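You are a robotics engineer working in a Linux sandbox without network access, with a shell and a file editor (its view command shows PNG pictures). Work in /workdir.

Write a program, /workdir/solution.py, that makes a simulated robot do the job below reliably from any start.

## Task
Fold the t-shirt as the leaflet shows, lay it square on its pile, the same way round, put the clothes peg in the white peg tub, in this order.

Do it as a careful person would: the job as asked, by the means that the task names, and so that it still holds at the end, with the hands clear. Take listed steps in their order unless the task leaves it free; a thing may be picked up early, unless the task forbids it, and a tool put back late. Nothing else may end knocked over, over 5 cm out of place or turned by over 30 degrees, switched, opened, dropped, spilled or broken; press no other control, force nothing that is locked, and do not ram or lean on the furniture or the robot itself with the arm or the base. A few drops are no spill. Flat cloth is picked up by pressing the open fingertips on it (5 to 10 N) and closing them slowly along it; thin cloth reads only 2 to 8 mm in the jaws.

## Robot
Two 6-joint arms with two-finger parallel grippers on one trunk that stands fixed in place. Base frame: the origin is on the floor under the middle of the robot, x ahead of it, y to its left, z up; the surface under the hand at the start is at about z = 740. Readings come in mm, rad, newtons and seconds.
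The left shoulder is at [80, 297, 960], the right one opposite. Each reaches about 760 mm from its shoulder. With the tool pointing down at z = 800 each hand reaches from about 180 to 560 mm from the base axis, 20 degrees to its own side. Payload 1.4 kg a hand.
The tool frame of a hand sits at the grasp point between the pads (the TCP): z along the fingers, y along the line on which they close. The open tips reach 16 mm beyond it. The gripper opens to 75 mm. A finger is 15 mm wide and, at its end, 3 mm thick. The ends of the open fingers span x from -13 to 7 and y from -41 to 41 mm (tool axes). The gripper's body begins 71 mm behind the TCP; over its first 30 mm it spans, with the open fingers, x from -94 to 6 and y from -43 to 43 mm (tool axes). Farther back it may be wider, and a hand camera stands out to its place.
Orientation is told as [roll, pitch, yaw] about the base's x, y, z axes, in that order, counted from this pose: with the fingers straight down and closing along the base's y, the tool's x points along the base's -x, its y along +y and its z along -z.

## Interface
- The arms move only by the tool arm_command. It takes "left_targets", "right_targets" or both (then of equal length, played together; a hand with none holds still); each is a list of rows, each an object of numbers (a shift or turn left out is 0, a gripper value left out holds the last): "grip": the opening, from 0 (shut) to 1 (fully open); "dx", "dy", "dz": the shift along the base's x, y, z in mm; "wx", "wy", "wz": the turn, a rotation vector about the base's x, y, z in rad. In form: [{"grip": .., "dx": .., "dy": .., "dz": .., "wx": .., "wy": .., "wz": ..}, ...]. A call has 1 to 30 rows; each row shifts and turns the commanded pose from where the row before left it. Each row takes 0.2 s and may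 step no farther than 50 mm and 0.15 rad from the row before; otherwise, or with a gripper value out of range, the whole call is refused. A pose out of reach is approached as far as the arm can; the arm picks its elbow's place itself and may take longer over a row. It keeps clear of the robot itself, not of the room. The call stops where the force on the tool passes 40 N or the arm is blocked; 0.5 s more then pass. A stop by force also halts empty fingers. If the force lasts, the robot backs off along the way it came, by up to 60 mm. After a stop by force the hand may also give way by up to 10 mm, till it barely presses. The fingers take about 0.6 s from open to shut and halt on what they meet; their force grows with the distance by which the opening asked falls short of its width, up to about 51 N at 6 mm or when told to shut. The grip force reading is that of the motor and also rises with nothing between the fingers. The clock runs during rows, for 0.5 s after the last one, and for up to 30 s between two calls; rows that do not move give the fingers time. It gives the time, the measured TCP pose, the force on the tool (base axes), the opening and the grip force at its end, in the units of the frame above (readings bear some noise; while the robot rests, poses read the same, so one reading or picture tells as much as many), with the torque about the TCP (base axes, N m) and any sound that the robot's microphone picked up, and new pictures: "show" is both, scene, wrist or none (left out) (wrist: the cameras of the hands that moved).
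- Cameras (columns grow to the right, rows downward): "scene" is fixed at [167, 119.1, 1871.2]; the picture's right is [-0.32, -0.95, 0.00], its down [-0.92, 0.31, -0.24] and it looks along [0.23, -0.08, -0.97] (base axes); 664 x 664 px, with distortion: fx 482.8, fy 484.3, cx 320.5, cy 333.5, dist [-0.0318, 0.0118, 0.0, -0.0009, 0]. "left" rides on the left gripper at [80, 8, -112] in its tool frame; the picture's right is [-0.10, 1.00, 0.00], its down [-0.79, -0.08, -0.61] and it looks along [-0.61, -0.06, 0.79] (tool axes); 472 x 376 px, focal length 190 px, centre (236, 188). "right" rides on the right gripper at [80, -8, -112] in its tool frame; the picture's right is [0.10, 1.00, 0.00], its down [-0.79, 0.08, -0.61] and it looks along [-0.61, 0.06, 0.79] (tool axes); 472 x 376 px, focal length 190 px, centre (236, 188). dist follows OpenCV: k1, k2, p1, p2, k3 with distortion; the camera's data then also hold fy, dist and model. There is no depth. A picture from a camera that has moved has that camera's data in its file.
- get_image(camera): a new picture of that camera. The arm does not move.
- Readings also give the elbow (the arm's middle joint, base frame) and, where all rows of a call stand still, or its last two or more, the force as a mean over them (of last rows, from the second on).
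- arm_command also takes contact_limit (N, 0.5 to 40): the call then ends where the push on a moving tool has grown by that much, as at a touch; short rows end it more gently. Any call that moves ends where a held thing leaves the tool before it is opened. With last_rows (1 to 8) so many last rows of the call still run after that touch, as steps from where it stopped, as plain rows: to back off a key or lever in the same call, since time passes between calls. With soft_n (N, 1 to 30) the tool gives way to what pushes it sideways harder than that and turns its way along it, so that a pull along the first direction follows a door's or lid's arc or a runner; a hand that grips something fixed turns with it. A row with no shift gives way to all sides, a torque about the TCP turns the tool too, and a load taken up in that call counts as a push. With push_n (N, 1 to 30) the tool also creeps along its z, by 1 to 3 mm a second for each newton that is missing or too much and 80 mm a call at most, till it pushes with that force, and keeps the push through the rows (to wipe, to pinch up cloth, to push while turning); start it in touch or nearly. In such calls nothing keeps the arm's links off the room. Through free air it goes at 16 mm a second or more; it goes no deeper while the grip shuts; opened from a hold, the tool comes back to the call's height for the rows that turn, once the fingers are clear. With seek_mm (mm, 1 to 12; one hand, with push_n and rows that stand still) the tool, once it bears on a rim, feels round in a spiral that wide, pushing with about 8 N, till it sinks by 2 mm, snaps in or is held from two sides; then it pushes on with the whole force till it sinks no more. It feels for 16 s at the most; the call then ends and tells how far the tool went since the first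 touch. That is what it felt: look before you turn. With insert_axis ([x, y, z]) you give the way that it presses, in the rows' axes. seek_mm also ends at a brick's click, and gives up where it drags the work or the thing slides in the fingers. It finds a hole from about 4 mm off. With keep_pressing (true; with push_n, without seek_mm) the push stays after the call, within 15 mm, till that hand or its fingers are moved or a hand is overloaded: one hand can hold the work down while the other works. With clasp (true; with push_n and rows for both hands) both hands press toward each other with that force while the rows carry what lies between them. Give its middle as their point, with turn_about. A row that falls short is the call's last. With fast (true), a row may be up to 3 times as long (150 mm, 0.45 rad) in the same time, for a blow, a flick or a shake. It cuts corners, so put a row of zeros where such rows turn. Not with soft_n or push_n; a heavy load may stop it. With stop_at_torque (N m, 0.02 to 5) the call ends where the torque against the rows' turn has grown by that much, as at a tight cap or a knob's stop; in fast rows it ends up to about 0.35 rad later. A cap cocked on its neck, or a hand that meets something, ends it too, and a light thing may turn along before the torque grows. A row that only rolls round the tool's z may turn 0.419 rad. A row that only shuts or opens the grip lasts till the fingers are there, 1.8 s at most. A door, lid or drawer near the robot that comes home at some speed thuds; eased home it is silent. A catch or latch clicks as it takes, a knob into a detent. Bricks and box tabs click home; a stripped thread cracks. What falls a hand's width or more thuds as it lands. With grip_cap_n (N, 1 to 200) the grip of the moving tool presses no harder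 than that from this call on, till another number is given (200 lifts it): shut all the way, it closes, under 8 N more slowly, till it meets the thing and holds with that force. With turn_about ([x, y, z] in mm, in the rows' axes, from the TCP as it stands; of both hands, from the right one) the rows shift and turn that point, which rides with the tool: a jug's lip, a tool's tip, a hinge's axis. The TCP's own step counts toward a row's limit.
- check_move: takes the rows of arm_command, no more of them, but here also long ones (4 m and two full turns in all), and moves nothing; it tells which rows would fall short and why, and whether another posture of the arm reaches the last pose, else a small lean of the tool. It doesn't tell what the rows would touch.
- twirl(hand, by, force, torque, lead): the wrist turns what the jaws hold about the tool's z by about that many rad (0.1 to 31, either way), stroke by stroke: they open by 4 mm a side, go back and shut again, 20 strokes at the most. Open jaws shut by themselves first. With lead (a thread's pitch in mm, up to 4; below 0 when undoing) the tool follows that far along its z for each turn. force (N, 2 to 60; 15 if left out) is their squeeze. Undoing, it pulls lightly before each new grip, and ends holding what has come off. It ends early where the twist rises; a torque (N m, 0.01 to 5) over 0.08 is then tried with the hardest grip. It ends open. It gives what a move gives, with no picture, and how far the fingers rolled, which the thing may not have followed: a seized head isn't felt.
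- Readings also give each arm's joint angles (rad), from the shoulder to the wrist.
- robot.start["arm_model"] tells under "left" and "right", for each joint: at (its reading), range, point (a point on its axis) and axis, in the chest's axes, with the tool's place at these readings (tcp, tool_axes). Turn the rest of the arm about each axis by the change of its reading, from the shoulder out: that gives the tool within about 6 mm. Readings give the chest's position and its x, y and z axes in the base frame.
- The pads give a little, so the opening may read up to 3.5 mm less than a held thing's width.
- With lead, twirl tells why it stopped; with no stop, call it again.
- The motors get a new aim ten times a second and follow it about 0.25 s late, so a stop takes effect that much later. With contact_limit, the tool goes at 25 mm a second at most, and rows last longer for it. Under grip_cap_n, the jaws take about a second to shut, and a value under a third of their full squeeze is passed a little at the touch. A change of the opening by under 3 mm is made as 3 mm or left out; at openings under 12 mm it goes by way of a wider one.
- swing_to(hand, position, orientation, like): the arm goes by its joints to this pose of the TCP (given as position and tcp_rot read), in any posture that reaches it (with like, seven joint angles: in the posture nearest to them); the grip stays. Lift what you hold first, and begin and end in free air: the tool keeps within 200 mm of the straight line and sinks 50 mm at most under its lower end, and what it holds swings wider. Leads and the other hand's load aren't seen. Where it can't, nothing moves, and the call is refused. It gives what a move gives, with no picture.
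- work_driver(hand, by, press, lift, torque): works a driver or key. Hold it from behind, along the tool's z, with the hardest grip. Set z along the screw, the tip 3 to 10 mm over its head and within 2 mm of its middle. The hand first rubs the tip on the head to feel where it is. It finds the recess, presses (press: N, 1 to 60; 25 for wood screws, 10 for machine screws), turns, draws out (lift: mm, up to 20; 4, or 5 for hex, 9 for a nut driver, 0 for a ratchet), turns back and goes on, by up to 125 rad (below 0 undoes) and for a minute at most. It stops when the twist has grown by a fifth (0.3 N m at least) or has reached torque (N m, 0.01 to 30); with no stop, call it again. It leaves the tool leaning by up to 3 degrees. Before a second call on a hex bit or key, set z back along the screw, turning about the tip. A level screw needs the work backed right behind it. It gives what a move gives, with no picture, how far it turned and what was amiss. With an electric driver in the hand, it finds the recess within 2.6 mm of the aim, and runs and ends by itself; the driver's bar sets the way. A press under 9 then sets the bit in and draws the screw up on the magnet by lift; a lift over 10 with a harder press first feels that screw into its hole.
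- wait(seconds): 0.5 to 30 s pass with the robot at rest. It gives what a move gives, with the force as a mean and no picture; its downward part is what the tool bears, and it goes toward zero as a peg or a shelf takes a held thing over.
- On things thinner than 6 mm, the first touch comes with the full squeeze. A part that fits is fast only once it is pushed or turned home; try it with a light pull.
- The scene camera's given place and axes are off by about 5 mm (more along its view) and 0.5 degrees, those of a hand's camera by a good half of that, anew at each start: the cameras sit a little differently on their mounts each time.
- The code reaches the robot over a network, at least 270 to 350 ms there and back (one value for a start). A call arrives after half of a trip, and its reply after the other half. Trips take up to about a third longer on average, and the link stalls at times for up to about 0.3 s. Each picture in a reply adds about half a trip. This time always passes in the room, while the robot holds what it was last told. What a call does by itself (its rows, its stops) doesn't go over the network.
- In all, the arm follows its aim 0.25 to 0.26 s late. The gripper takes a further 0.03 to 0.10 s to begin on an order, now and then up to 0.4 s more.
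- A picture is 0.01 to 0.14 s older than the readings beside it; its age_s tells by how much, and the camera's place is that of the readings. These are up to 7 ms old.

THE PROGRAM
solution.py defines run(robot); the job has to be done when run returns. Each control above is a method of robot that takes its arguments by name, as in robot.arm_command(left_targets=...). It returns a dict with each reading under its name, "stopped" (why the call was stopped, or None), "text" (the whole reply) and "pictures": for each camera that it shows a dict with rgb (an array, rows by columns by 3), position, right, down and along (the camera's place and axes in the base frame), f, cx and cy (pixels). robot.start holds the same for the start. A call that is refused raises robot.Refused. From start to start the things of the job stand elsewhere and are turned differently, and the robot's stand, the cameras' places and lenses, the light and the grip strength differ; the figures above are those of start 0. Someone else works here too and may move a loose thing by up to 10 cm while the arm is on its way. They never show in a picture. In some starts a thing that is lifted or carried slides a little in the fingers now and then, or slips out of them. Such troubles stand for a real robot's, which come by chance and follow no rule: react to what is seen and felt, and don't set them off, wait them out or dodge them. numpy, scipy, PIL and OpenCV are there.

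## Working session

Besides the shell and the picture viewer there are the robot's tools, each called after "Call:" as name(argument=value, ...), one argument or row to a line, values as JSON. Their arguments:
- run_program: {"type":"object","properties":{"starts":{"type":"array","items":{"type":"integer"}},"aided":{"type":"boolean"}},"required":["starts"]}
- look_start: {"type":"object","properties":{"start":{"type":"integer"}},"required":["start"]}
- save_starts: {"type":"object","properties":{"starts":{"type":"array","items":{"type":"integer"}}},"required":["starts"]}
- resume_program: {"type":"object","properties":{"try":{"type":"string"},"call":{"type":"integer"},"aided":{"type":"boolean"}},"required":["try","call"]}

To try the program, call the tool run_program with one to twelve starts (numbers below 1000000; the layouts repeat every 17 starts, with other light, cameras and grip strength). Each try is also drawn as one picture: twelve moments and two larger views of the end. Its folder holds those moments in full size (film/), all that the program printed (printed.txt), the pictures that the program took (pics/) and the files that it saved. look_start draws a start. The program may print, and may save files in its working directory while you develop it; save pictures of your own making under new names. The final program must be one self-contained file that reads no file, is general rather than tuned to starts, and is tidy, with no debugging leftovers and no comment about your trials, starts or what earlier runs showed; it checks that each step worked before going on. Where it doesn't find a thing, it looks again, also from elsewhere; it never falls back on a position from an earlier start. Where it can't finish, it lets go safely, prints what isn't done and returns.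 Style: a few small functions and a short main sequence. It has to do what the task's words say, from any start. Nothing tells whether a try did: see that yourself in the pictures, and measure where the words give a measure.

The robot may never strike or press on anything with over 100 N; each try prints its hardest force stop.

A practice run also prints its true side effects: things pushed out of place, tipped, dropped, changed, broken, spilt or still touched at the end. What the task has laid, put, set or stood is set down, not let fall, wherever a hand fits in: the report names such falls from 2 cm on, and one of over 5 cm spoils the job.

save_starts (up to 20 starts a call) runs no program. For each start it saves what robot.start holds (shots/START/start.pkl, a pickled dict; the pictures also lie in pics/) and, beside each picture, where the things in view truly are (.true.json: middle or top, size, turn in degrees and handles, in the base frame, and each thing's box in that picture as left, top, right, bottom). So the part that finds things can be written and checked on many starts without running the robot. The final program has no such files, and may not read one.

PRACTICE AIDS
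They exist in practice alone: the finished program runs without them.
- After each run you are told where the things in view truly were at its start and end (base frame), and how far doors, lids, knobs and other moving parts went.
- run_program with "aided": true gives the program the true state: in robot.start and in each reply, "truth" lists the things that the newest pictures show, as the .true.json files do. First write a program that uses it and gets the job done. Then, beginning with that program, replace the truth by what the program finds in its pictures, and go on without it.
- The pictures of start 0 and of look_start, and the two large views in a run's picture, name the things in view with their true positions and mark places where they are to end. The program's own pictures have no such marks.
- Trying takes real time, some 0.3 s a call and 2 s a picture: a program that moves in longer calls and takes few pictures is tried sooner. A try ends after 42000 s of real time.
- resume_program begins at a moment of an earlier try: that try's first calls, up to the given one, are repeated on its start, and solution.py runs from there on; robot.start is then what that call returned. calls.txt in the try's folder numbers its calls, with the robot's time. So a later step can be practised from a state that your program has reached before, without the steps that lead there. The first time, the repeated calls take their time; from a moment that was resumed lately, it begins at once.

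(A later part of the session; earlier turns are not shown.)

View /workdir/v/a.png

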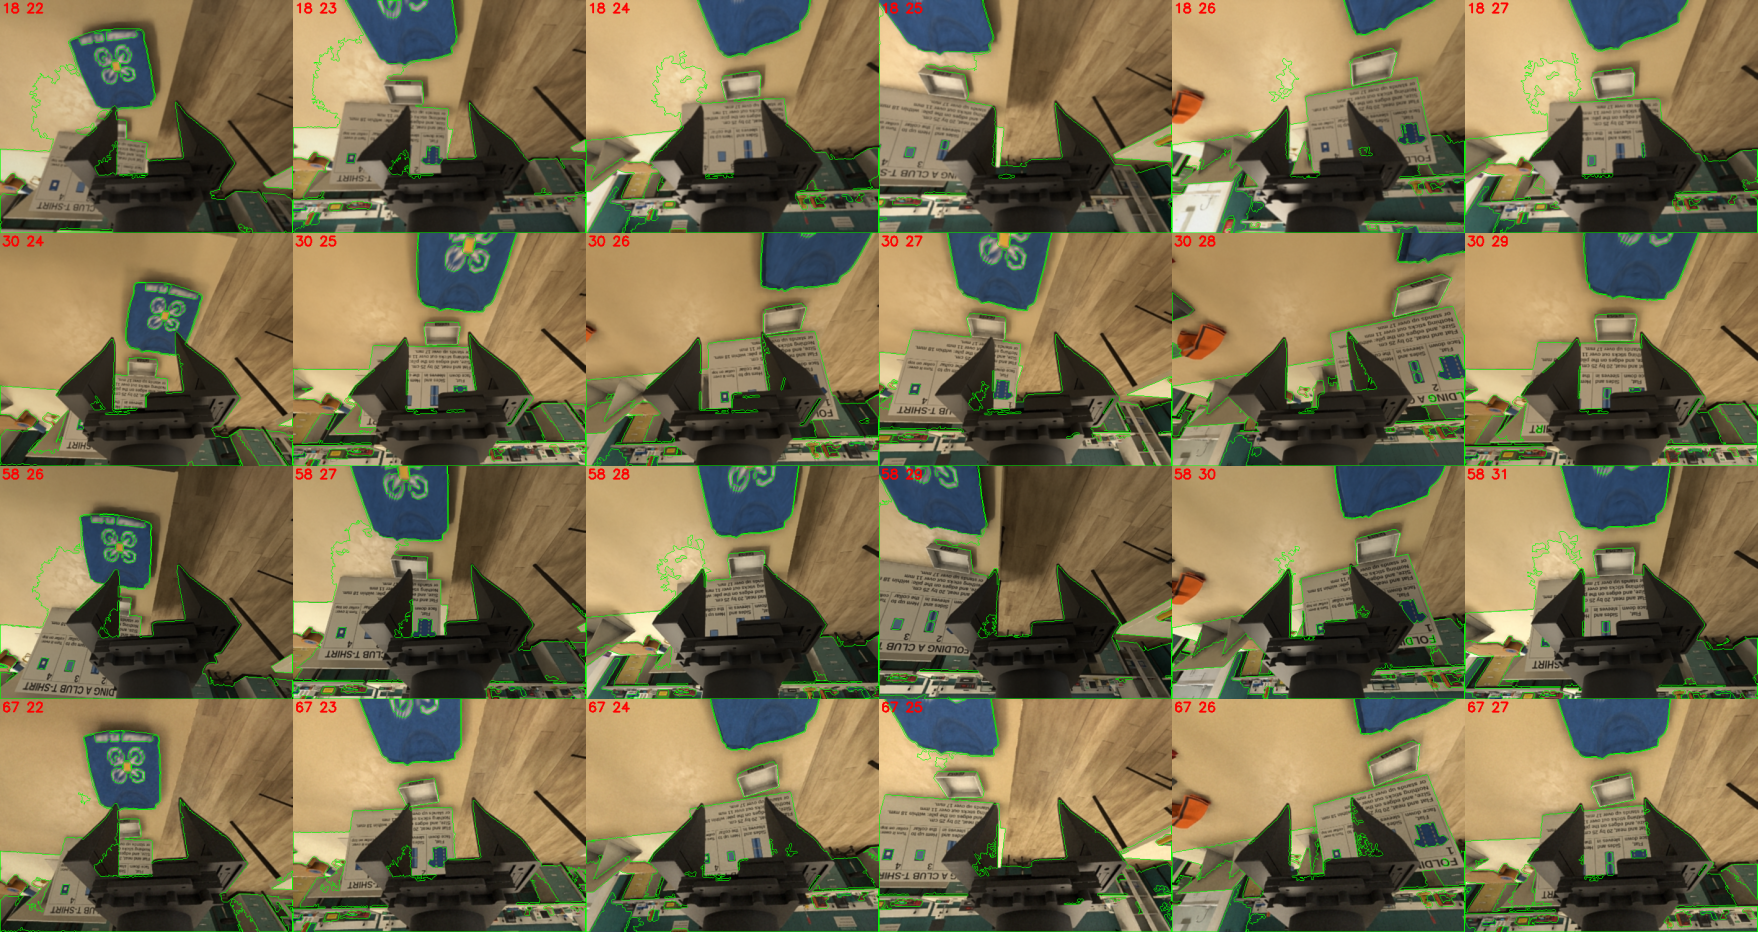

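```bash
cd /workdir; cat src/a_core.py
```

```text
"""Fold the t-shirt as the leaflet shows, lay it on its pile, put the clothes peg in its tub.

Lengths are in mm, in the base frame.  A place on the flat shirt is (u, v): u from the hem toward
the collar, v from the middle toward the robot's left.
"""
from collections import namedtuple

import cv2
import numpy as np
from scipy.spatial import cKDTree
from scipy.spatial.transform import Rotation

TABLE = 740.0
CLOTH = TABLE + 2
PILE = TABLE + 41
UP = np.array([0.0, 0.0, 1.0])

HALF_SHIRT = np.array([(0, 0), (0, 182), (293, 183), (277, 219), (376, 281), (386, 271), (444, 174),
                       (454, 153), (482, 79), (489, 66), (499, 57), (490, 45), (484, 29), (481, 0)], float)
SHIRT = np.r_[HALF_SHIRT, HALF_SHIRT[-2::-1] * [1, -1]]
SLEEVE = np.r_[HALF_SHIRT[2:6], [(420, 214)]]
NECK = np.r_[[(474, 100)], SHIRT[8:19], [(474, -100)]]
WIDTH = 195.0                                              # of the shirt with its sides in
PILE_SIZE = np.array([222.0, 201.0])
PILE_PRINT = np.array([-40.0, 3.0])                        # place of the print on the pile
LAID_PRINT = -21.0                                         # its u on the shirt that lies square on top
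NEAREST = 216.0                                            # x to which the right hand can come over the pile
FOLD_TILT = {'left': -8, 'right': 40}
HANDOVER = (340, 20)
BITE, OVER, HANG, SLACK, STRICT, SPOIL = 34, -8, 3, 5, (10, 13), 0

JOINTS = [0, 1, 3, 4, 5, 6]
# How far each joint trails its order, going backward and going forward.
LAG = np.radians([[-0.4, -1.4, -0.85, -0.8, -0.75, -0.85], [0.4, 1.25, 0.6, 0.75, 0.7, 0.8]])
STIFFNESS = np.array([80.0, 80, 80, 40, 10, 10])           # N m per rad
# Spread of what the readings get wrong: joint angles, arm base, tool, camera mount.
ARM_SPREAD = np.r_[np.radians([0.6, 1, 1.5, 3, 1.5, 2.5]), [12] * 3, [5] * 3, [0.006] * 3]
SCENE_SPREAD = np.r_[[8] * 3, [0.01] * 3]

Goal = namedtuple('Goal', 'tip axes grip push', defaults=(None, None, None, 0.0))


class Trouble(Exception):
    """A step that did not work and could not be put right."""


# ---------------------------------------------------------------- geometry

def turn(vector):
    return Rotation.from_rotvec(vector).as_matrix()


def turn_between(axes, wanted):
    return Rotation.from_matrix(wanted @ axes.T).as_rotvec()


def hand_axes(heading, tilt, lean=0.0):
    """Tool axes for a heading about z, with the fingers tilted toward it and leaned to its left, in degrees."""
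    return Rotation.from_euler('ZXY', [heading, lean, -tilt], degrees=True).as_matrix() * [-1, 1, -1]


def unit(degrees):
    return np.array([np.cos(np.radians(degrees)), np.sin(np.radians(degrees))])


def bearing(vector):
    return np.degrees(np.arctan2(vector[1], vector[0]))


def at(place, height):
    return np.array([place[0], place[1], height], float)


class Frame:
    """A place and a heading on the table."""

    def __init__(self, origin, heading):
        self.origin, self.heading = np.array(origin[:2], float), heading
        self.axes = np.array([unit(heading), unit(heading + 90)])

    def world(self, local):
        return self.origin + np.asarray(local, float) @ self.axes

    def local(self, world):
        return (np.asarray(world, float)[..., :2] - self.origin) @ self.axes.T


# ---------------------------------------------------------------- arms

class Arm:
    """Kinematics of one arm, with its reading errors and joint friction made up for."""

    def __init__(self, name, start):
        model, chest = start['arm_model'][name], np.array(start['chest position'])
        self.name, self.side = name, 1 if name == 'left' else -1
        self.zero = np.array(model['at'])[JOINTS]
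        self.low, self.high = np.array(model['range'])[JOINTS].T + [[0.07], [-0.07]]
        self.low[[2, 4]], self.high[[2, 4]] = (0.4, 0.35), (2.9, 2.8)
        self.points = np.array(model['point'])[JOINTS] + chest
        self.hinges = np.array(model['axis'])[JOINTS]
        self.hinges /= np.linalg.norm(self.hinges, axis=1)[:, None]
        self.tcp = np.array(model['tcp']) + chest
        self.tool = Rotation.from_matrix(np.array(model['tool_axes']).T).as_matrix()
        self.base = self.points[0, :2]
        self.error = np.zeros(len(ARM_SPREAD))
        self.grip = 1.0
        self.read(start)
        self.restart(False)

    def chain(self, q):
        """The TCP and tool axes as they would be read, and each joint's point and axis."""
        axes, shift, points, hinges = np.eye(3), np.zeros(3), [], []
        for point, hinge, step in zip(self.points, self.hinges, turn(self.hinges * (q - self.zero)[:, None])):
            points.append(axes @ point + shift)
            hinges.append(axes @ hinge)
            shift, axes = shift + axes @ (point - step @ point), axes @ step
        return axes @ self.tcp + shift, axes @ self.tool, np.array(points), np.array(hinges)

    def true_pose(self, q):
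        """Where the lowest point between the fingertips truly is, the tool axes, and their Jacobian."""
        tcp, axes, points, hinges = self.chain(q + self.error[:6])
        tip = tcp + axes @ (self.error[9:12] + [-3 - 7 * np.tanh(6 * axes[2, 0]), 0, 16])
        return tip + self.error[6:9], axes, np.r_[np.cross(hinges, tip - points).T, hinges.T]

    def solve(self, tip, axes, q):
        """Joint angles near q for a true pose, and by how much they miss it."""
        weight = np.array([1, 1, 1, 25, 25, 25.0])
        for _ in range(25):
            now, now_axes, jacobian = self.true_pose(q)
            miss, jacobian = weight * np.r_[tip - now, turn_between(now_axes, axes)], weight[:, None] * jacobian
            for _ in range(3):
                step = np.linalg.solve(jacobian.T @ jacobian + 30 * np.eye(6), jacobian.T @ miss)
                jacobian[:, ((q <= self.low) & (step < 0)) | ((q >= self.high) & (step > 0))] = 0
            if np.abs(step).max() < 3e-4:
                break
            q = np.clip(q + step / max(1, np.abs(step).max() / 0.4), self.low, self.high)
        return q, np.linalg.norm(miss)

    def posture(self, tip, axes):
        """Joint angles for a true pose, wherever the arm is now, and by how much they miss it."""
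        q = np.array([-self.side * np.radians(bearing(tip[:2] - self.base)), 0.8, 1.3, 0.9, 1.57, 0])
        q, _ = self.solve(tip, hand_axes(bearing(tip[:2] - self.base), 20), q)
        first = self.true_pose(q)[1]
        q, _ = self.solve(tip, Rotation.align_vectors([axes[:, 2]], [first[:, 2]])[0].as_matrix() @ first, q)
        return self.solve(tip, axes, q)

    def reaches(self, tip, axes, bend=0.8):
        """Whether the arm takes that pose with its elbow still well bent."""
        q, miss = self.posture(tip, axes)
        return miss < 0.25 and q[2] > bend

    def tilt_for(self, tips, heading, least=0, most=45):
        """The smallest tilt with which the arm reaches all these places."""
        return next((tilt for tilt in np.arange(least, most, 4)
                     if all(self.reaches(tip, hand_axes(heading, tilt)) for tip in tips)), most)

    def read(self, reply):
        self.q = np.array(reply[self.name + '_joint angles'])[JOINTS]
        self.width = reply[self.name + '_gripper_width']
        self.squeeze = reply[self.name + '_gripper_force']
        self.tip, self.axes, _ = self.true_pose(self.q)

    def holds(self, least):
        """Whether the jaws press on something at least that thick."""
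        return self.width > least and self.squeeze > 3.5

    def lead(self):
        return self.lag.mean(0) + self.slack * (self.lag[1] - self.lag[0]) / 2

    def restart(self, leading):
        """Go on from the measured pose, which the order either leads as usual or has been set to."""
        self.lag, self.slack = LAG, self.slack if leading else np.zeros(6)
        self.order, self.aim = self.q + leading * self.lead(), self.q
        self.goal = Goal(self.tip, self.axes, self.grip)

    def next_order(self, goal):
        """The joint order that brings the tool to the goal and presses it down with the goal's push."""
        q, _ = self.solve(goal.tip, goal.axes, self.aim)
        if goal.push:
            q = q - self.true_pose(q)[2][2] * goal.push / 1000 / STIFFNESS
        self.slack = np.clip(self.slack + (q - self.aim) / 0.003, -1, 1)
        self.aim, self.goal = q, goal
        return q + self.lead()

    def learn(self):
        """At rest in free air, what is left between aim and reading goes into the next order."""
        if self.miss() > 25:                               # more than friction: the robot holds another order
            self.lag, self.order, self.aim = LAG, self.q + self.lead(), self.q
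        left, edge = self.aim - self.q, np.abs(self.slack) > 0.99
        share = np.where(np.array([[-1], [1]]) * self.slack > 0, 1.0, 0.5)
        self.lag = np.clip(self.lag + edge * share * left, LAG - 0.03, LAG + 0.03)
        self.lag[1] = np.maximum(self.lag[1], self.lag[0] + 0.004)
        self.slack = np.clip(2 * (self.order - self.q - self.lag.mean(0)) / (self.lag[1] - self.lag[0]), -1, 1)
        self.aim = self.q

    def fits_rows(self, orders):
        poses = [self.chain(q)[:2] for q in orders]
        return all(np.linalg.norm(b[0] - a[0]) < 49 and np.linalg.norm(turn_between(a[1], b[1])) < 0.148
                   for a, b in zip(poses, poses[1:]))

    def miss(self):
        return np.linalg.norm(self.tip - self.goal.tip)


def between(first, last, share):
    """The goal part of the way between two goals."""
    return Goal(first.tip + share * (last.tip - first.tip), turn(share * turn_between(first.axes, last.axes)) @ first.axes,
                first.grip + share * (last.grip - first.grip), first.push + share * (last.push - first.push))


def filled(goal, before):
    return Goal(*(old if new is None else new for new, old in zip(goal, before)))


class Body:
    """Both arms and the cameras."""

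    def __init__(self, robot):
        self.robot = robot
        self.left, self.right = self.arms = Arm('left', robot.start), Arm('right', robot.start)
        self.scene_error = np.zeros(6)
        self.reply = robot.start

    def plan(self, ways, step):
        """Joint orders and grips for each arm, in steps that one row can take."""
        orders = {arm: [(arm.order, arm.grip)] for arm in ways}
        for goals in zip(*ways.values()):
            legs = {arm: (arm.goal, filled(goal, arm.goal)) for arm, goal in zip(ways, goals)}
            count = max(max(np.linalg.norm(b.tip - a.tip), 320 * np.linalg.norm(turn_between(a.axes, b.axes)))
                        for a, b in legs.values()) / step
            for share in np.linspace(0, 1, max(1, int(np.ceil(count))) + 1)[1:]:
                ends = {arm: arm.next_order(between(*leg, share)) for arm, leg in legs.items()}
                parts = next(parts for parts in range(1, 200) if all(
                    arm.fits_rows(np.linspace(orders[arm][-1][0], end, parts + 1)) for arm, end in ends.items()))
                for arm, end in ends.items():
                    orders[arm] += [(q, arm.goal.grip) for q in np.linspace(orders[arm][-1][0], end, parts + 1)[1:]]
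        return orders

    def move(self, ways, step=36.0, show='none', settle=False, **options):
        """Lead the arms through their goals together; tells whether they went all the way."""
        orders = self.plan({arm: way + [Goal()] * 2 * settle for arm, way in ways.items()}, step)
        total = len(next(iter(orders.values()))) - 1
        for first in range(0, total, 30):
            rows = {arm.name + '_targets': rows_for(arm, orders[arm][first:first + 31]) for arm in ways}
            self.reply = self.robot.arm_command(**rows, show=show if first + 30 >= total else 'none', **options)
            for arm in self.arms:
                arm.read(self.reply)
            for arm in ways:
                arm.order, arm.grip = orders[arm][min(first + 30, total)]
            if self.reply['stopped'] or 'out of reach' in self.reply['text']:
                for arm in ways:
                    arm.restart(not self.reply['stopped'])
                return False
        for arm in ways if settle else ():
            arm.learn()
        return True

    def travel(self, goals, clear=TABLE + 130, **options):
        """Lift the hands clear of the table, then swing them to their goals by the joints."""
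        lifted = {arm: at(arm.goal.tip, max(arm.goal.tip[2], clear)) for arm in goals}
        ends = {arm: np.array([arm.solve(lifted[arm], arm.goal.axes, arm.aim)[0], arm.posture(goal.tip, goal.axes)[0]])
                for arm, goal in goals.items()}
        count = 1 + int(max(np.abs(last - first).max() for first, last in ends.values()) / 0.5)
        ways = {}
        for arm, goal in goals.items():
            poses = [arm.true_pose(q) for q in np.linspace(*ends[arm], count + 1)[1:-1]]
            ways[arm] = [Goal(lifted[arm])] + [Goal(at(tip, max(tip[2], clear)), axes) for tip, axes, _ in poses] + [goal]
        return self.move(ways, step=44, **options)

    def nearer(self, place):
        return self.left if place[1] > -20 else self.right

    def views(self):
        """The newest pictures."""
        arms = {arm.name: arm for arm in self.arms}
        return [View(self, picture, arms.get(name)) for name, picture in self.reply['pictures'].items()]


def rows_for(arm, orders):
    poses = [arm.chain(q)[:2] for q, _ in orders]
    names = 'dx', 'dy', 'dz', 'wx', 'wy', 'wz', 'grip'
    return [dict(zip(names, map(float, [*(b[0] - a[0]), *turn_between(a[1], b[1]), np.clip(grip, 0, 1)])))
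            for a, b, (_, grip) in zip(poses, poses[1:], orders[1:])]


# ---------------------------------------------------------------- pictures

class View:
    """One picture, with the place of its camera corrected by the present calibration."""

    def __init__(self, body, picture, arm):
        self.body, self.arm, self.q = body, arm, None if arm is None else arm.q
        self.rgb = cv2.GaussianBlur(np.asarray(picture['rgb'], np.float32), (0, 0), 0.7)
        self.lens = np.array([[picture['f'], 0, picture['cx']], [0, picture.get('fy', picture['f']), picture['cy']], [0, 0, 1.0]])
        self.distortion = np.array(picture.get('dist', np.zeros(5)), float)
        self.told = np.array(picture['position'], float), np.array([picture[k] for k in ('right', 'down', 'along')], float).T
        self.locate()

    def locate(self):
        """Set the camera's place and axes, and how they would move with each calibration value."""
        place, axes = self.told
        if self.arm is None:
            error = self.body.scene_error
            self.place, self.axes, self.moves = place + error[:3], turn(error[3:]) @ axes, np.eye(6)
            return
        error = self.arm.error
        told_tcp, told_tool = self.arm.chain(self.q)[:2]
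        tcp, tool, points, hinges = self.arm.chain(self.q + error[:6])
        place = tcp + tool @ (error[9:12] + told_tool.T @ (place - told_tcp))
        self.place, self.axes = place + error[6:9], tool @ turn(error[12:]) @ told_tool.T @ axes
        none = np.zeros((3, 3))
        self.moves = np.block([[np.cross(hinges, place - points).T, np.eye(3), tool, none], [hinges.T, none, none, tool]])

    def rays(self, pixels):
        flat = cv2.undistortPoints(np.asarray(pixels, float).reshape(-1, 1, 2), self.lens, self.distortion).reshape(-1, 2)
        return np.c_[flat, np.ones(len(flat))] @ self.axes.T

    def ground(self, pixels, height):
        """Where the pixels lie if they are at that height."""
        rays = self.rays(pixels)
        return (self.place + rays * ((height - self.place[2]) / np.minimum(rays[:, 2:], -0.05)))[:, :2]

    def pixels(self, places):
        x, y, z = np.moveaxis((places - self.place) @ self.axes, -1, 0)
        x, y = x / np.maximum(z, 1e-3), y / np.maximum(z, 1e-3)
        k1, k2, p1, p2, k3 = self.distortion
        r2 = np.minimum(x * x + y * y, 4)
        swell = 1 + r2 * (k1 + r2 * (k2 + r2 * k3))
        x, y = x * swell + 2 * p1 * x * y + p2 * (r2 + 2 * x * x), y * swell + p1 * (r2 + 2 * y * y) + 2 * p2 * x * y
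        found = np.stack([self.lens[0, 0] * x + self.lens[0, 2], self.lens[1, 1] * y + self.lens[1, 2]], -1)
        return np.where((z > 1)[..., None], np.clip(found, -99, 9999), -99)

    def sample(self, image, places):
        """An image of this camera, read at a grid of places."""
        return cv2.remap(image.astype(np.float32), self.pixels(places).astype(np.float32), None, cv2.INTER_LINEAR)

    def blue(self):
        red, _, blue = np.moveaxis(self.rgb, -1, 0)
        return blue > 1.25 * red + 8

    def wood(self):
        red, green, blue = np.moveaxis(self.rgb, -1, 0)
        return (red > 1.2 * blue) & (green > 1.05 * blue) & (red > 58) & (green > 0.68 * red)

    def fiery(self):
        return self.rgb[..., 0] > 1.9 * self.rgb[..., 1] + 10

    def red(self):
        return self.fiery() & (self.rgb[..., 1] < 1.45 * self.rgb[..., 2] + 8)

    def cloth_votes(self):
        """1 for pixels of blue cloth, -1 for those of the table."""
        return 1.0 * self.blue() - self.wood()

    def print_votes(self):
        """1 for pixels that are paler than the cloth, -1 for those of plain cloth."""
        light, blue = self.rgb.sum(-1), self.blue()
        return 1.0 * (~blue & (light > 1.3 * np.median(np.r_[light[blue], 0]))) - blue

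    def white(self):
        """Pixels that are clearly paler than the table, whatever the cast of the light."""
        paleness = np.log((self.rgb[..., 2] + 5) / (self.rgb[..., 0] + 5))
        return (paleness > np.percentile(np.r_[paleness[self.wood()], 0], 18) + 0.17) & ~self.blue()

    def white_votes(self):
        """1 for plain white pixels, less near print, -1 for those of the table or of blue cloth, 0 for dark or red ones."""
        light, near = self.rgb.sum(-1), np.ones((7, 7), np.uint8)
        inked = cv2.dilate(np.uint8(light < 0.68 * cv2.morphologyEx(light, cv2.MORPH_CLOSE, near)), near)
        peg = cv2.dilate(np.uint8(self.red()), np.ones((11, 11), np.uint8))
        return np.where(self.white(), 1 - 1.5 * inked, -1) * (1 - peg) * (light > 0.42 * np.median(np.r_[light[self.wood()], 0]))

    def outline(self):
        """Pixels where blue cloth borders on the table, and for each a pixel just beyond the border."""
        warmth, near = self.rgb[..., 0] - self.rgb[..., 2], np.ones((5, 5), np.uint8)
        level = warmth - (cv2.dilate(warmth, near) + cv2.erode(warmth, near)) / 2
        table = np.uint8(self.wood() & ~self.white())
        shadow = cv2.dilate(table, np.ones((21, 21), np.uint8)) & (self.rgb[..., 0] > 1.3 * self.rgb[..., 2] + 3) & (self.rgb[..., 0] < 60)
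        border = (cv2.dilate(np.uint8(self.blue()), near) & cv2.dilate(table | shadow, np.ones((7, 7), np.uint8))) > 0
        border[:3] = border[-3:] = border[:, :3] = border[:, -3:] = False
        found = []
        for step in (1, 0), (0, 1):
            beside = np.roll(level, (-step[1], -step[0]), (0, 1))
            rows, columns = np.nonzero(border & (level * beside < 0))
            share = level[rows, columns] / (level - beside)[rows, columns]
            found.append(np.c_[columns, rows] + share[:, None] * step)
        found = np.vstack(found)
        slopes = np.stack(np.gradient(cv2.GaussianBlur(warmth, (0, 0), 1.2))[::-1], -1)[tuple(found.round().astype(int).T[::-1])]
        return found, found + slopes / (np.linalg.norm(slopes, axis=1, keepdims=True) + 1e-6)

    def on_ground(self, pixels, beyond, height):
        """Outline pixels as places at that height, with their outward normals."""
        places = self.ground(pixels, height)
        along = self.ground(pixels + (beyond - pixels) @ [[0, 1], [-1, 0]], height) - places
        normals = along @ [[0, 1], [-1, 0]]
        return places, normals / (np.linalg.norm(normals, axis=1, keepdims=True) + 1e-9)


def grid(xs, ys, height):
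    return np.stack(np.meshgrid(xs, ys, [float(height)], indexing='ij'), -1)[:, :, 0]


def border_points(polygon):
    """Points every mm along a polygon that runs clockwise, with their outward normals."""
    points, normals = [], []
    for a, b in zip(polygon, polygon[1:]):
        count = int(np.linalg.norm(b - a))
        points.append(np.linspace(a, b, count, endpoint=False))
        normals.append(np.tile(unit(bearing(b - a) + 90), (count, 1)))
    return np.vstack(points), np.vstack(normals)


def box(length, width):
    return np.array([(-1, -1), (-1, 1), (1, 1), (1, -1)]) * [length / 2, width / 2]


def spot(views, votes, polygon, headings, xs, ys, heights=(CLOTH,), cell=5.0):
    """The frame in which a shape has most votes within it and fewest around it, and its score from -1 to 1."""
    reach = cell * int(np.abs(polygon).max() * 1.3 / cell + 4)
    xs, ys = np.arange(xs[0] - reach, xs[1] + reach, cell), np.arange(ys[0] - reach, ys[1] + reach, cell)
    maps = [np.min([view.sample(votes(view), grid(xs, ys, height)) for height in heights], axis=0) for view in views]
    tally = sum(maps) / np.maximum(sum(np.abs(one) for one in maps), 1)
    best = []
    for heading in headings:
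        shape = np.zeros((int(2 * reach / cell) + 1,) * 2, np.uint8)
        cv2.fillPoly(shape, [(Frame((reach, reach), heading).world(polygon)[:, ::-1] / cell).round().astype(np.int32)], 1)
        ring = cv2.dilate(shape, np.ones((int(30 / cell) | 1,) * 2, np.uint8)) - shape
        score = cv2.matchTemplate(tally, np.float32(0.65 * shape / shape.sum() - 0.35 * ring / ring.sum()), cv2.TM_CCORR)
        row, column = np.unravel_index(score.argmax(), score.shape)
        best.append((score.max(), xs[row] + reach, ys[column] + reach, heading))
    score, x, y, heading = max(best)
    return Frame((x, y), heading), score


def calibrate(body, views, shirt, reaches):
    """Fit the arms' and cameras' errors and the shirt's place, so that all pictures show its outline there."""
    points, normals = border_points(SHIRT)
    outlines = [[part[::max(1, len(part) // 600)] for part in view.outline()] for view in views]
    slots = {body.left: slice(3, 18), body.right: slice(18, 33), None: slice(33, 39)}
    spread = np.r_[100, 100, 0.2, ARM_SPREAD, ARM_SPREAD, SCENE_SPREAD]
    for reach in reaches:
        tree = cKDTree(np.c_[points, 3 * reach * normals])
        values = np.r_[0, 0, 0, body.left.error, body.right.error, body.scene_error]
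        matrix, vector, matched = np.diag(spread ** -2), -values / spread ** 2, []
        for view, (pixels, beyond) in zip(views, outlines):
            view.locate()
            if not len(pixels):
                matched.append(0)
                continue
            places, facing = view.on_ground(pixels, beyond, CLOTH)
            far, nearest = tree.query(np.c_[shirt.local(places), 3 * reach * facing @ shirt.axes.T])
            normal, lever = normals[nearest] @ shirt.axes, points[nearest] @ shirt.axes
            sight = np.c_[places, np.full(len(places), CLOTH)] - view.place
            pull = np.c_[normal, -(normal * sight[:, :2]).sum(1) / sight[:, 2]]
            rows = np.zeros((len(places), len(values)))
            rows[:, :3] = -np.c_[normal, lever[:, 0] * normal[:, 1] - lever[:, 1] * normal[:, 0]]
            rows[:, slots[view.arm]] = np.c_[pull, np.cross(sight, pull)] @ view.moves
            blur = np.linalg.norm(sight, axis=1) * np.linalg.norm(pull, axis=1) / view.lens[0, 0]
            weight = (1 + (far / reach) ** 2) ** -2 / (4 * blur ** 2 + reach ** 2)
            matrix += rows.T @ (rows * weight[:, None])
            vector -= rows.T @ (weight * ((places - shirt.origin - lever) * normal).sum(1))
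            matched.append(int((far < 4).sum()))
        values += np.linalg.solve(matrix, vector)
        shirt = Frame(shirt.origin + values[:2], shirt.heading + np.degrees(values[2]))
        body.left.error, body.right.error, body.scene_error = (values[slot] for slot in slots.values())
    for view in views:
        view.locate()
    for arm in body.arms:
        arm.tip, arm.axes, _ = arm.true_pose(arm.q)
        arm.goal = Goal(arm.tip, arm.axes, arm.grip)
    return shirt, matched
```

```bash
cd /workdir; cat src/b_cloth.py
```

```text
# ---------------------------------------------------------------- looking

def rest_goal(arm):
    return Goal(np.array([250.0, arm.side * 470, 1000]), hand_axes(arm.side * 25, 0), 1.0)


def put_aside(body, *arms):
    goals = {arm: rest_goal(arm) for arm in arms if np.linalg.norm(arm.tip - rest_goal(arm).tip) > 30}
    if goals:
        body.travel(goals, TABLE + 160)


def take_turn(body, place):
    """The hand that is nearer to a place, with the other one out of its way."""
    arm = body.nearer(place)
    put_aside(body, *(other for other in body.arms if other is not arm))
    return arm


def look(body, spots):
    """Pictures from the hands' cameras.  spots gives each hand a place for its tips, a heading and the least tilt."""
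    body.travel({arm: Goal(tip, hand_axes(heading, arm.tilt_for([tip], heading, tilt)), float(arm.grip > 0))
                 for arm, (tip, heading, tilt) in spots.items()}, show='wrist', settle=True)
    return body.views()


def look_at(body, frame, u, v=135, height=210, tilt=-8, heading=0):
    """Pictures from both hands, held on either side of a frame's middle line."""
    return look(body, {arm: (at(frame.world((u, arm.side * v)), TABLE + height), arm.side * heading, tilt) for arm in body.arms})


def look_down(body, place, height=250):
    """A picture from the nearer hand, held over a place."""
    arm = take_turn(body, place)
    return look(body, {arm: (at(place, TABLE + height), bearing(place - arm.base) / 2, -8)})


def short_of(body, place):
    """Where the nearer hand has a place in the middle of its picture."""
    way = place - body.nearer(place).base
    return place - np.clip(np.linalg.norm(way) - 150, 50, 125) * unit(bearing(way))


def search(body, what, find, places):
    """Look down on one place after another, till find makes the thing out in the picture."""
    for place in places:
        found = find(look_down(body, np.array(place, float)))
        if found is not None:
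            return found
    raise Trouble(what + ' was not found')


def survey(body):
    """Find the flat shirt and calibrate both arms on its outline."""
    views = body.views()
    for x in 300, 400, 230, None:
        shirt, score = spot(views, View.cloth_votes, SHIRT, (0, -8, 8), (110, 350), (-330, 330))
        if score > 0.5:
            break
        if x is None:
            raise Trouble('the flat t-shirt was not found')
        views += look_at(body, Frame((x, 0), 0), 0, 170, 300)
    shirt, _ = calibrate(body, views, shirt, [40, 30, 25, 20, 15, 10, 7, 5, 3])
    for place in (225, 160, 210, 10, -10), (160, 190, 160, 15, -60), (100, 180, 150, -25, 0), (280, 220, 200, -5, 20), (350, 150, 140, 30, -10):
        views += look_at(body, shirt, *place)
        shirt, matched = calibrate(body, views, shirt, [15, 10, 6, 4, 3, 2, 2])
    if sum(matched) < 1000:
        raise Trouble('the t-shirt does not lie flat')
    return shirt


def outline_of(views, thickness=0.0, level=CLOTH):
    """Places on the outline of cloth that thick with their outward normals, from steep enough lines of sight."""
    places, normals = [np.zeros((0, 2))], [np.zeros((0, 2))]
    for view in views:
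        pixels, beyond = view.outline()
        if len(pixels):
            found, facing = view.on_ground(pixels, beyond, level + thickness / 4)
            sight = (found - view.place[:2]) / (view.place[2] - level)
            hidden = thickness * np.maximum((sight * facing).sum(1), 0)
            keep = (np.linalg.norm(sight, axis=1) < 1.7) & (hidden < 10)
            places.append((found - facing * hidden[:, None])[keep])
            normals.append(facing[keep])
    return np.vstack(places), np.vstack(normals)


def refit(frame, polygon, outline, reaches=(35, 25, 18, 12, 8, 5, 3, 3)):
    """Shift and turn a frame till the polygon lies on the outline; also the share of it that was seen."""
    (points, normals), (places, facing) = border_points(polygon), outline
    if not len(places):
        return frame, 0.0
    middle = points.mean(0)
    for reach in reaches:
        tree = cKDTree(np.c_[places, 3 * reach * facing])
        lever, normal, pivot = (points - middle) @ frame.axes, normals @ frame.axes, frame.world(middle)
        far, nearest = tree.query(np.c_[pivot + lever, 3 * reach * normal])
        rows = np.c_[normal, lever[:, 0] * normal[:, 1] - lever[:, 1] * normal[:, 0]]
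        weighted = rows.T * (1 + (far / reach) ** 2) ** -2
        change = np.linalg.solve(weighted @ rows + np.diag([1, 1, 3e4]), weighted @ ((places[nearest] - pivot - lever) * normal).sum(1))
        heading = frame.heading + np.degrees(change[2])
        frame = Frame(Frame(pivot + change[:2], heading).world(-middle), heading)
    return frame, np.mean(cKDTree(places).query(frame.world(points))[0] < 5)


def fit_box(frame, size, outline):
    """The rectangle, near the given one, along which the outline runs: its frame in the middle, its size, and the share seen of its near end and sides."""
    size = np.array(size, float)
    for reach in 70, 45, 30, 20, 14, 14:
        places, facing = frame.local(outline[0]), outline[1] @ frame.axes.T
        sides, slopes, seen = np.outer(size / 2, [-1, 1]), [], []
        for axis, end in (0, 0), (0, 1), (1, 0), (1, 1):
            along, across = places[:, 1 - axis], places[:, axis]
            near = (facing[:, axis] * (2 * end - 1) > 0.75) & (np.abs(across - sides[axis, end]) < reach)
            bands = np.linspace(-0.44, 0.44, 9) * size[1 - axis]
            marks = np.array([((a + b) / 2, np.median(across[inside])) for a, b in zip(bands, bands[1:])
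                              if (inside := near & (along > a) & (along < b)).sum() > 3]).reshape(-1, 2)
            seen.append(len(marks) / 8)
            if len(marks) > 1:
                sides[axis, end] = np.median(marks[:, 1])
                slopes += [((2 * axis - 1) * (b[1] - a[1]) / (b[0] - a[0])) for i, a in enumerate(marks) for b in marks[i + 1:] if b[0] - a[0] > 70]
        frame = Frame(frame.world(sides.mean(1)), frame.heading + (np.degrees(np.median(slopes)) if slopes else 0))
        size = sides[:, 1] - sides[:, 0]
    return frame, size, min(seen[:1] + seen[2:])


# ---------------------------------------------------------------- handling cloth

def hover(body, aims, level):
    """Bring each hand to its goal from above, correcting on the way, till it is a finger's breadth over the level."""
    body.travel({arm: Goal(at(aim.tip, level + 100), aim.axes, aim.grip) for arm, aim in aims.items()}, level + 100)
    for height in 45, 32, 24, 18:
        body.move({arm: [Goal(at(aim.tip, level + height + lead), aim.axes) for lead in (18, 9, 0)[height < 40:]]
                   for arm, aim in aims.items()}, step=20, settle=True)
        if height < 40 and all(arm.miss() < 2.5 for arm in aims):
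            break


def pinch(body, spots, opening, thickness=2.0, push=7.0):
    """Pinch up cloth across its edge.  spots gives each hand a place for its inner finger, the way to the edge, and its axes."""
    def closing(arm, share, force):
        place, out, axes = spots[arm]
        return Goal(at(place + (1 - share) * opening / 2 * out, CLOTH + thickness / 6), axes, (1 - share) * opening / 75, force)

    hover(body, {arm: closing(arm, 0, 0) for arm in spots}, CLOTH + thickness / 2)
    done = 0
    for force in push, push - 2, push - 4:
        steps = [(done, 0), (done, force / 2), (done, force)] + [
            (share, force) for share in np.r_[np.linspace(done, 1, 1 + int((1 - done) * opening // 5)), 1, 1]]
        if body.move({arm: [closing(arm, *step) for step in steps] for arm in spots}, step=13):
            return
        done = np.clip(1 - max(arm.width for arm in spots) / opening, 0, 1)


def arch(arm, end, axes, peak, count=10):
    """Goals that carry what the hand holds over to the end, like a page."""
    first, last = Goal(arm.goal.tip, arm.goal.axes, 0.0), Goal(end, axes, 0.0)
    goals = [between(first, last, share) for share in np.linspace(0, 1, count + 1)[1:]]
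    rises = [peak * min(1, 2.4 * share, 2.4 * (1 - share)) for share in np.linspace(0, 1, count + 1)[1:]]
    return [Goal(first.tip + 8 * UP)] + [Goal(goal.tip + (rise + 6 * (rise > 0)) * UP, goal.axes) for goal, rise in zip(goals, rises)]


def let_go(body, ways, rake=25.0, opening=30.0, rise=12.0):
    """Open the fingers and draw each hand along its way and up, which unrolls the pinched edge."""
    steps = ((0, 0, 0), (opening / 4, 0, 0.5), (opening / 2, 1, 1), (opening / 2, 1, 1),
             ((opening + rake) / 2, rise / 3, 1), (opening / 2 + rake, rise, 1), (opening / 2 + rake, 80, 1))
    if not body.move({arm: [Goal(arm.goal.tip + at(ahead * way, up), None, share * opening / 75) for ahead, up, share in steps]
                      for arm, way in ways.items()}):
        body.move({arm: [Goal(grip=opening / 75), Goal(arm.tip + 80 * UP)] for arm in ways})
```

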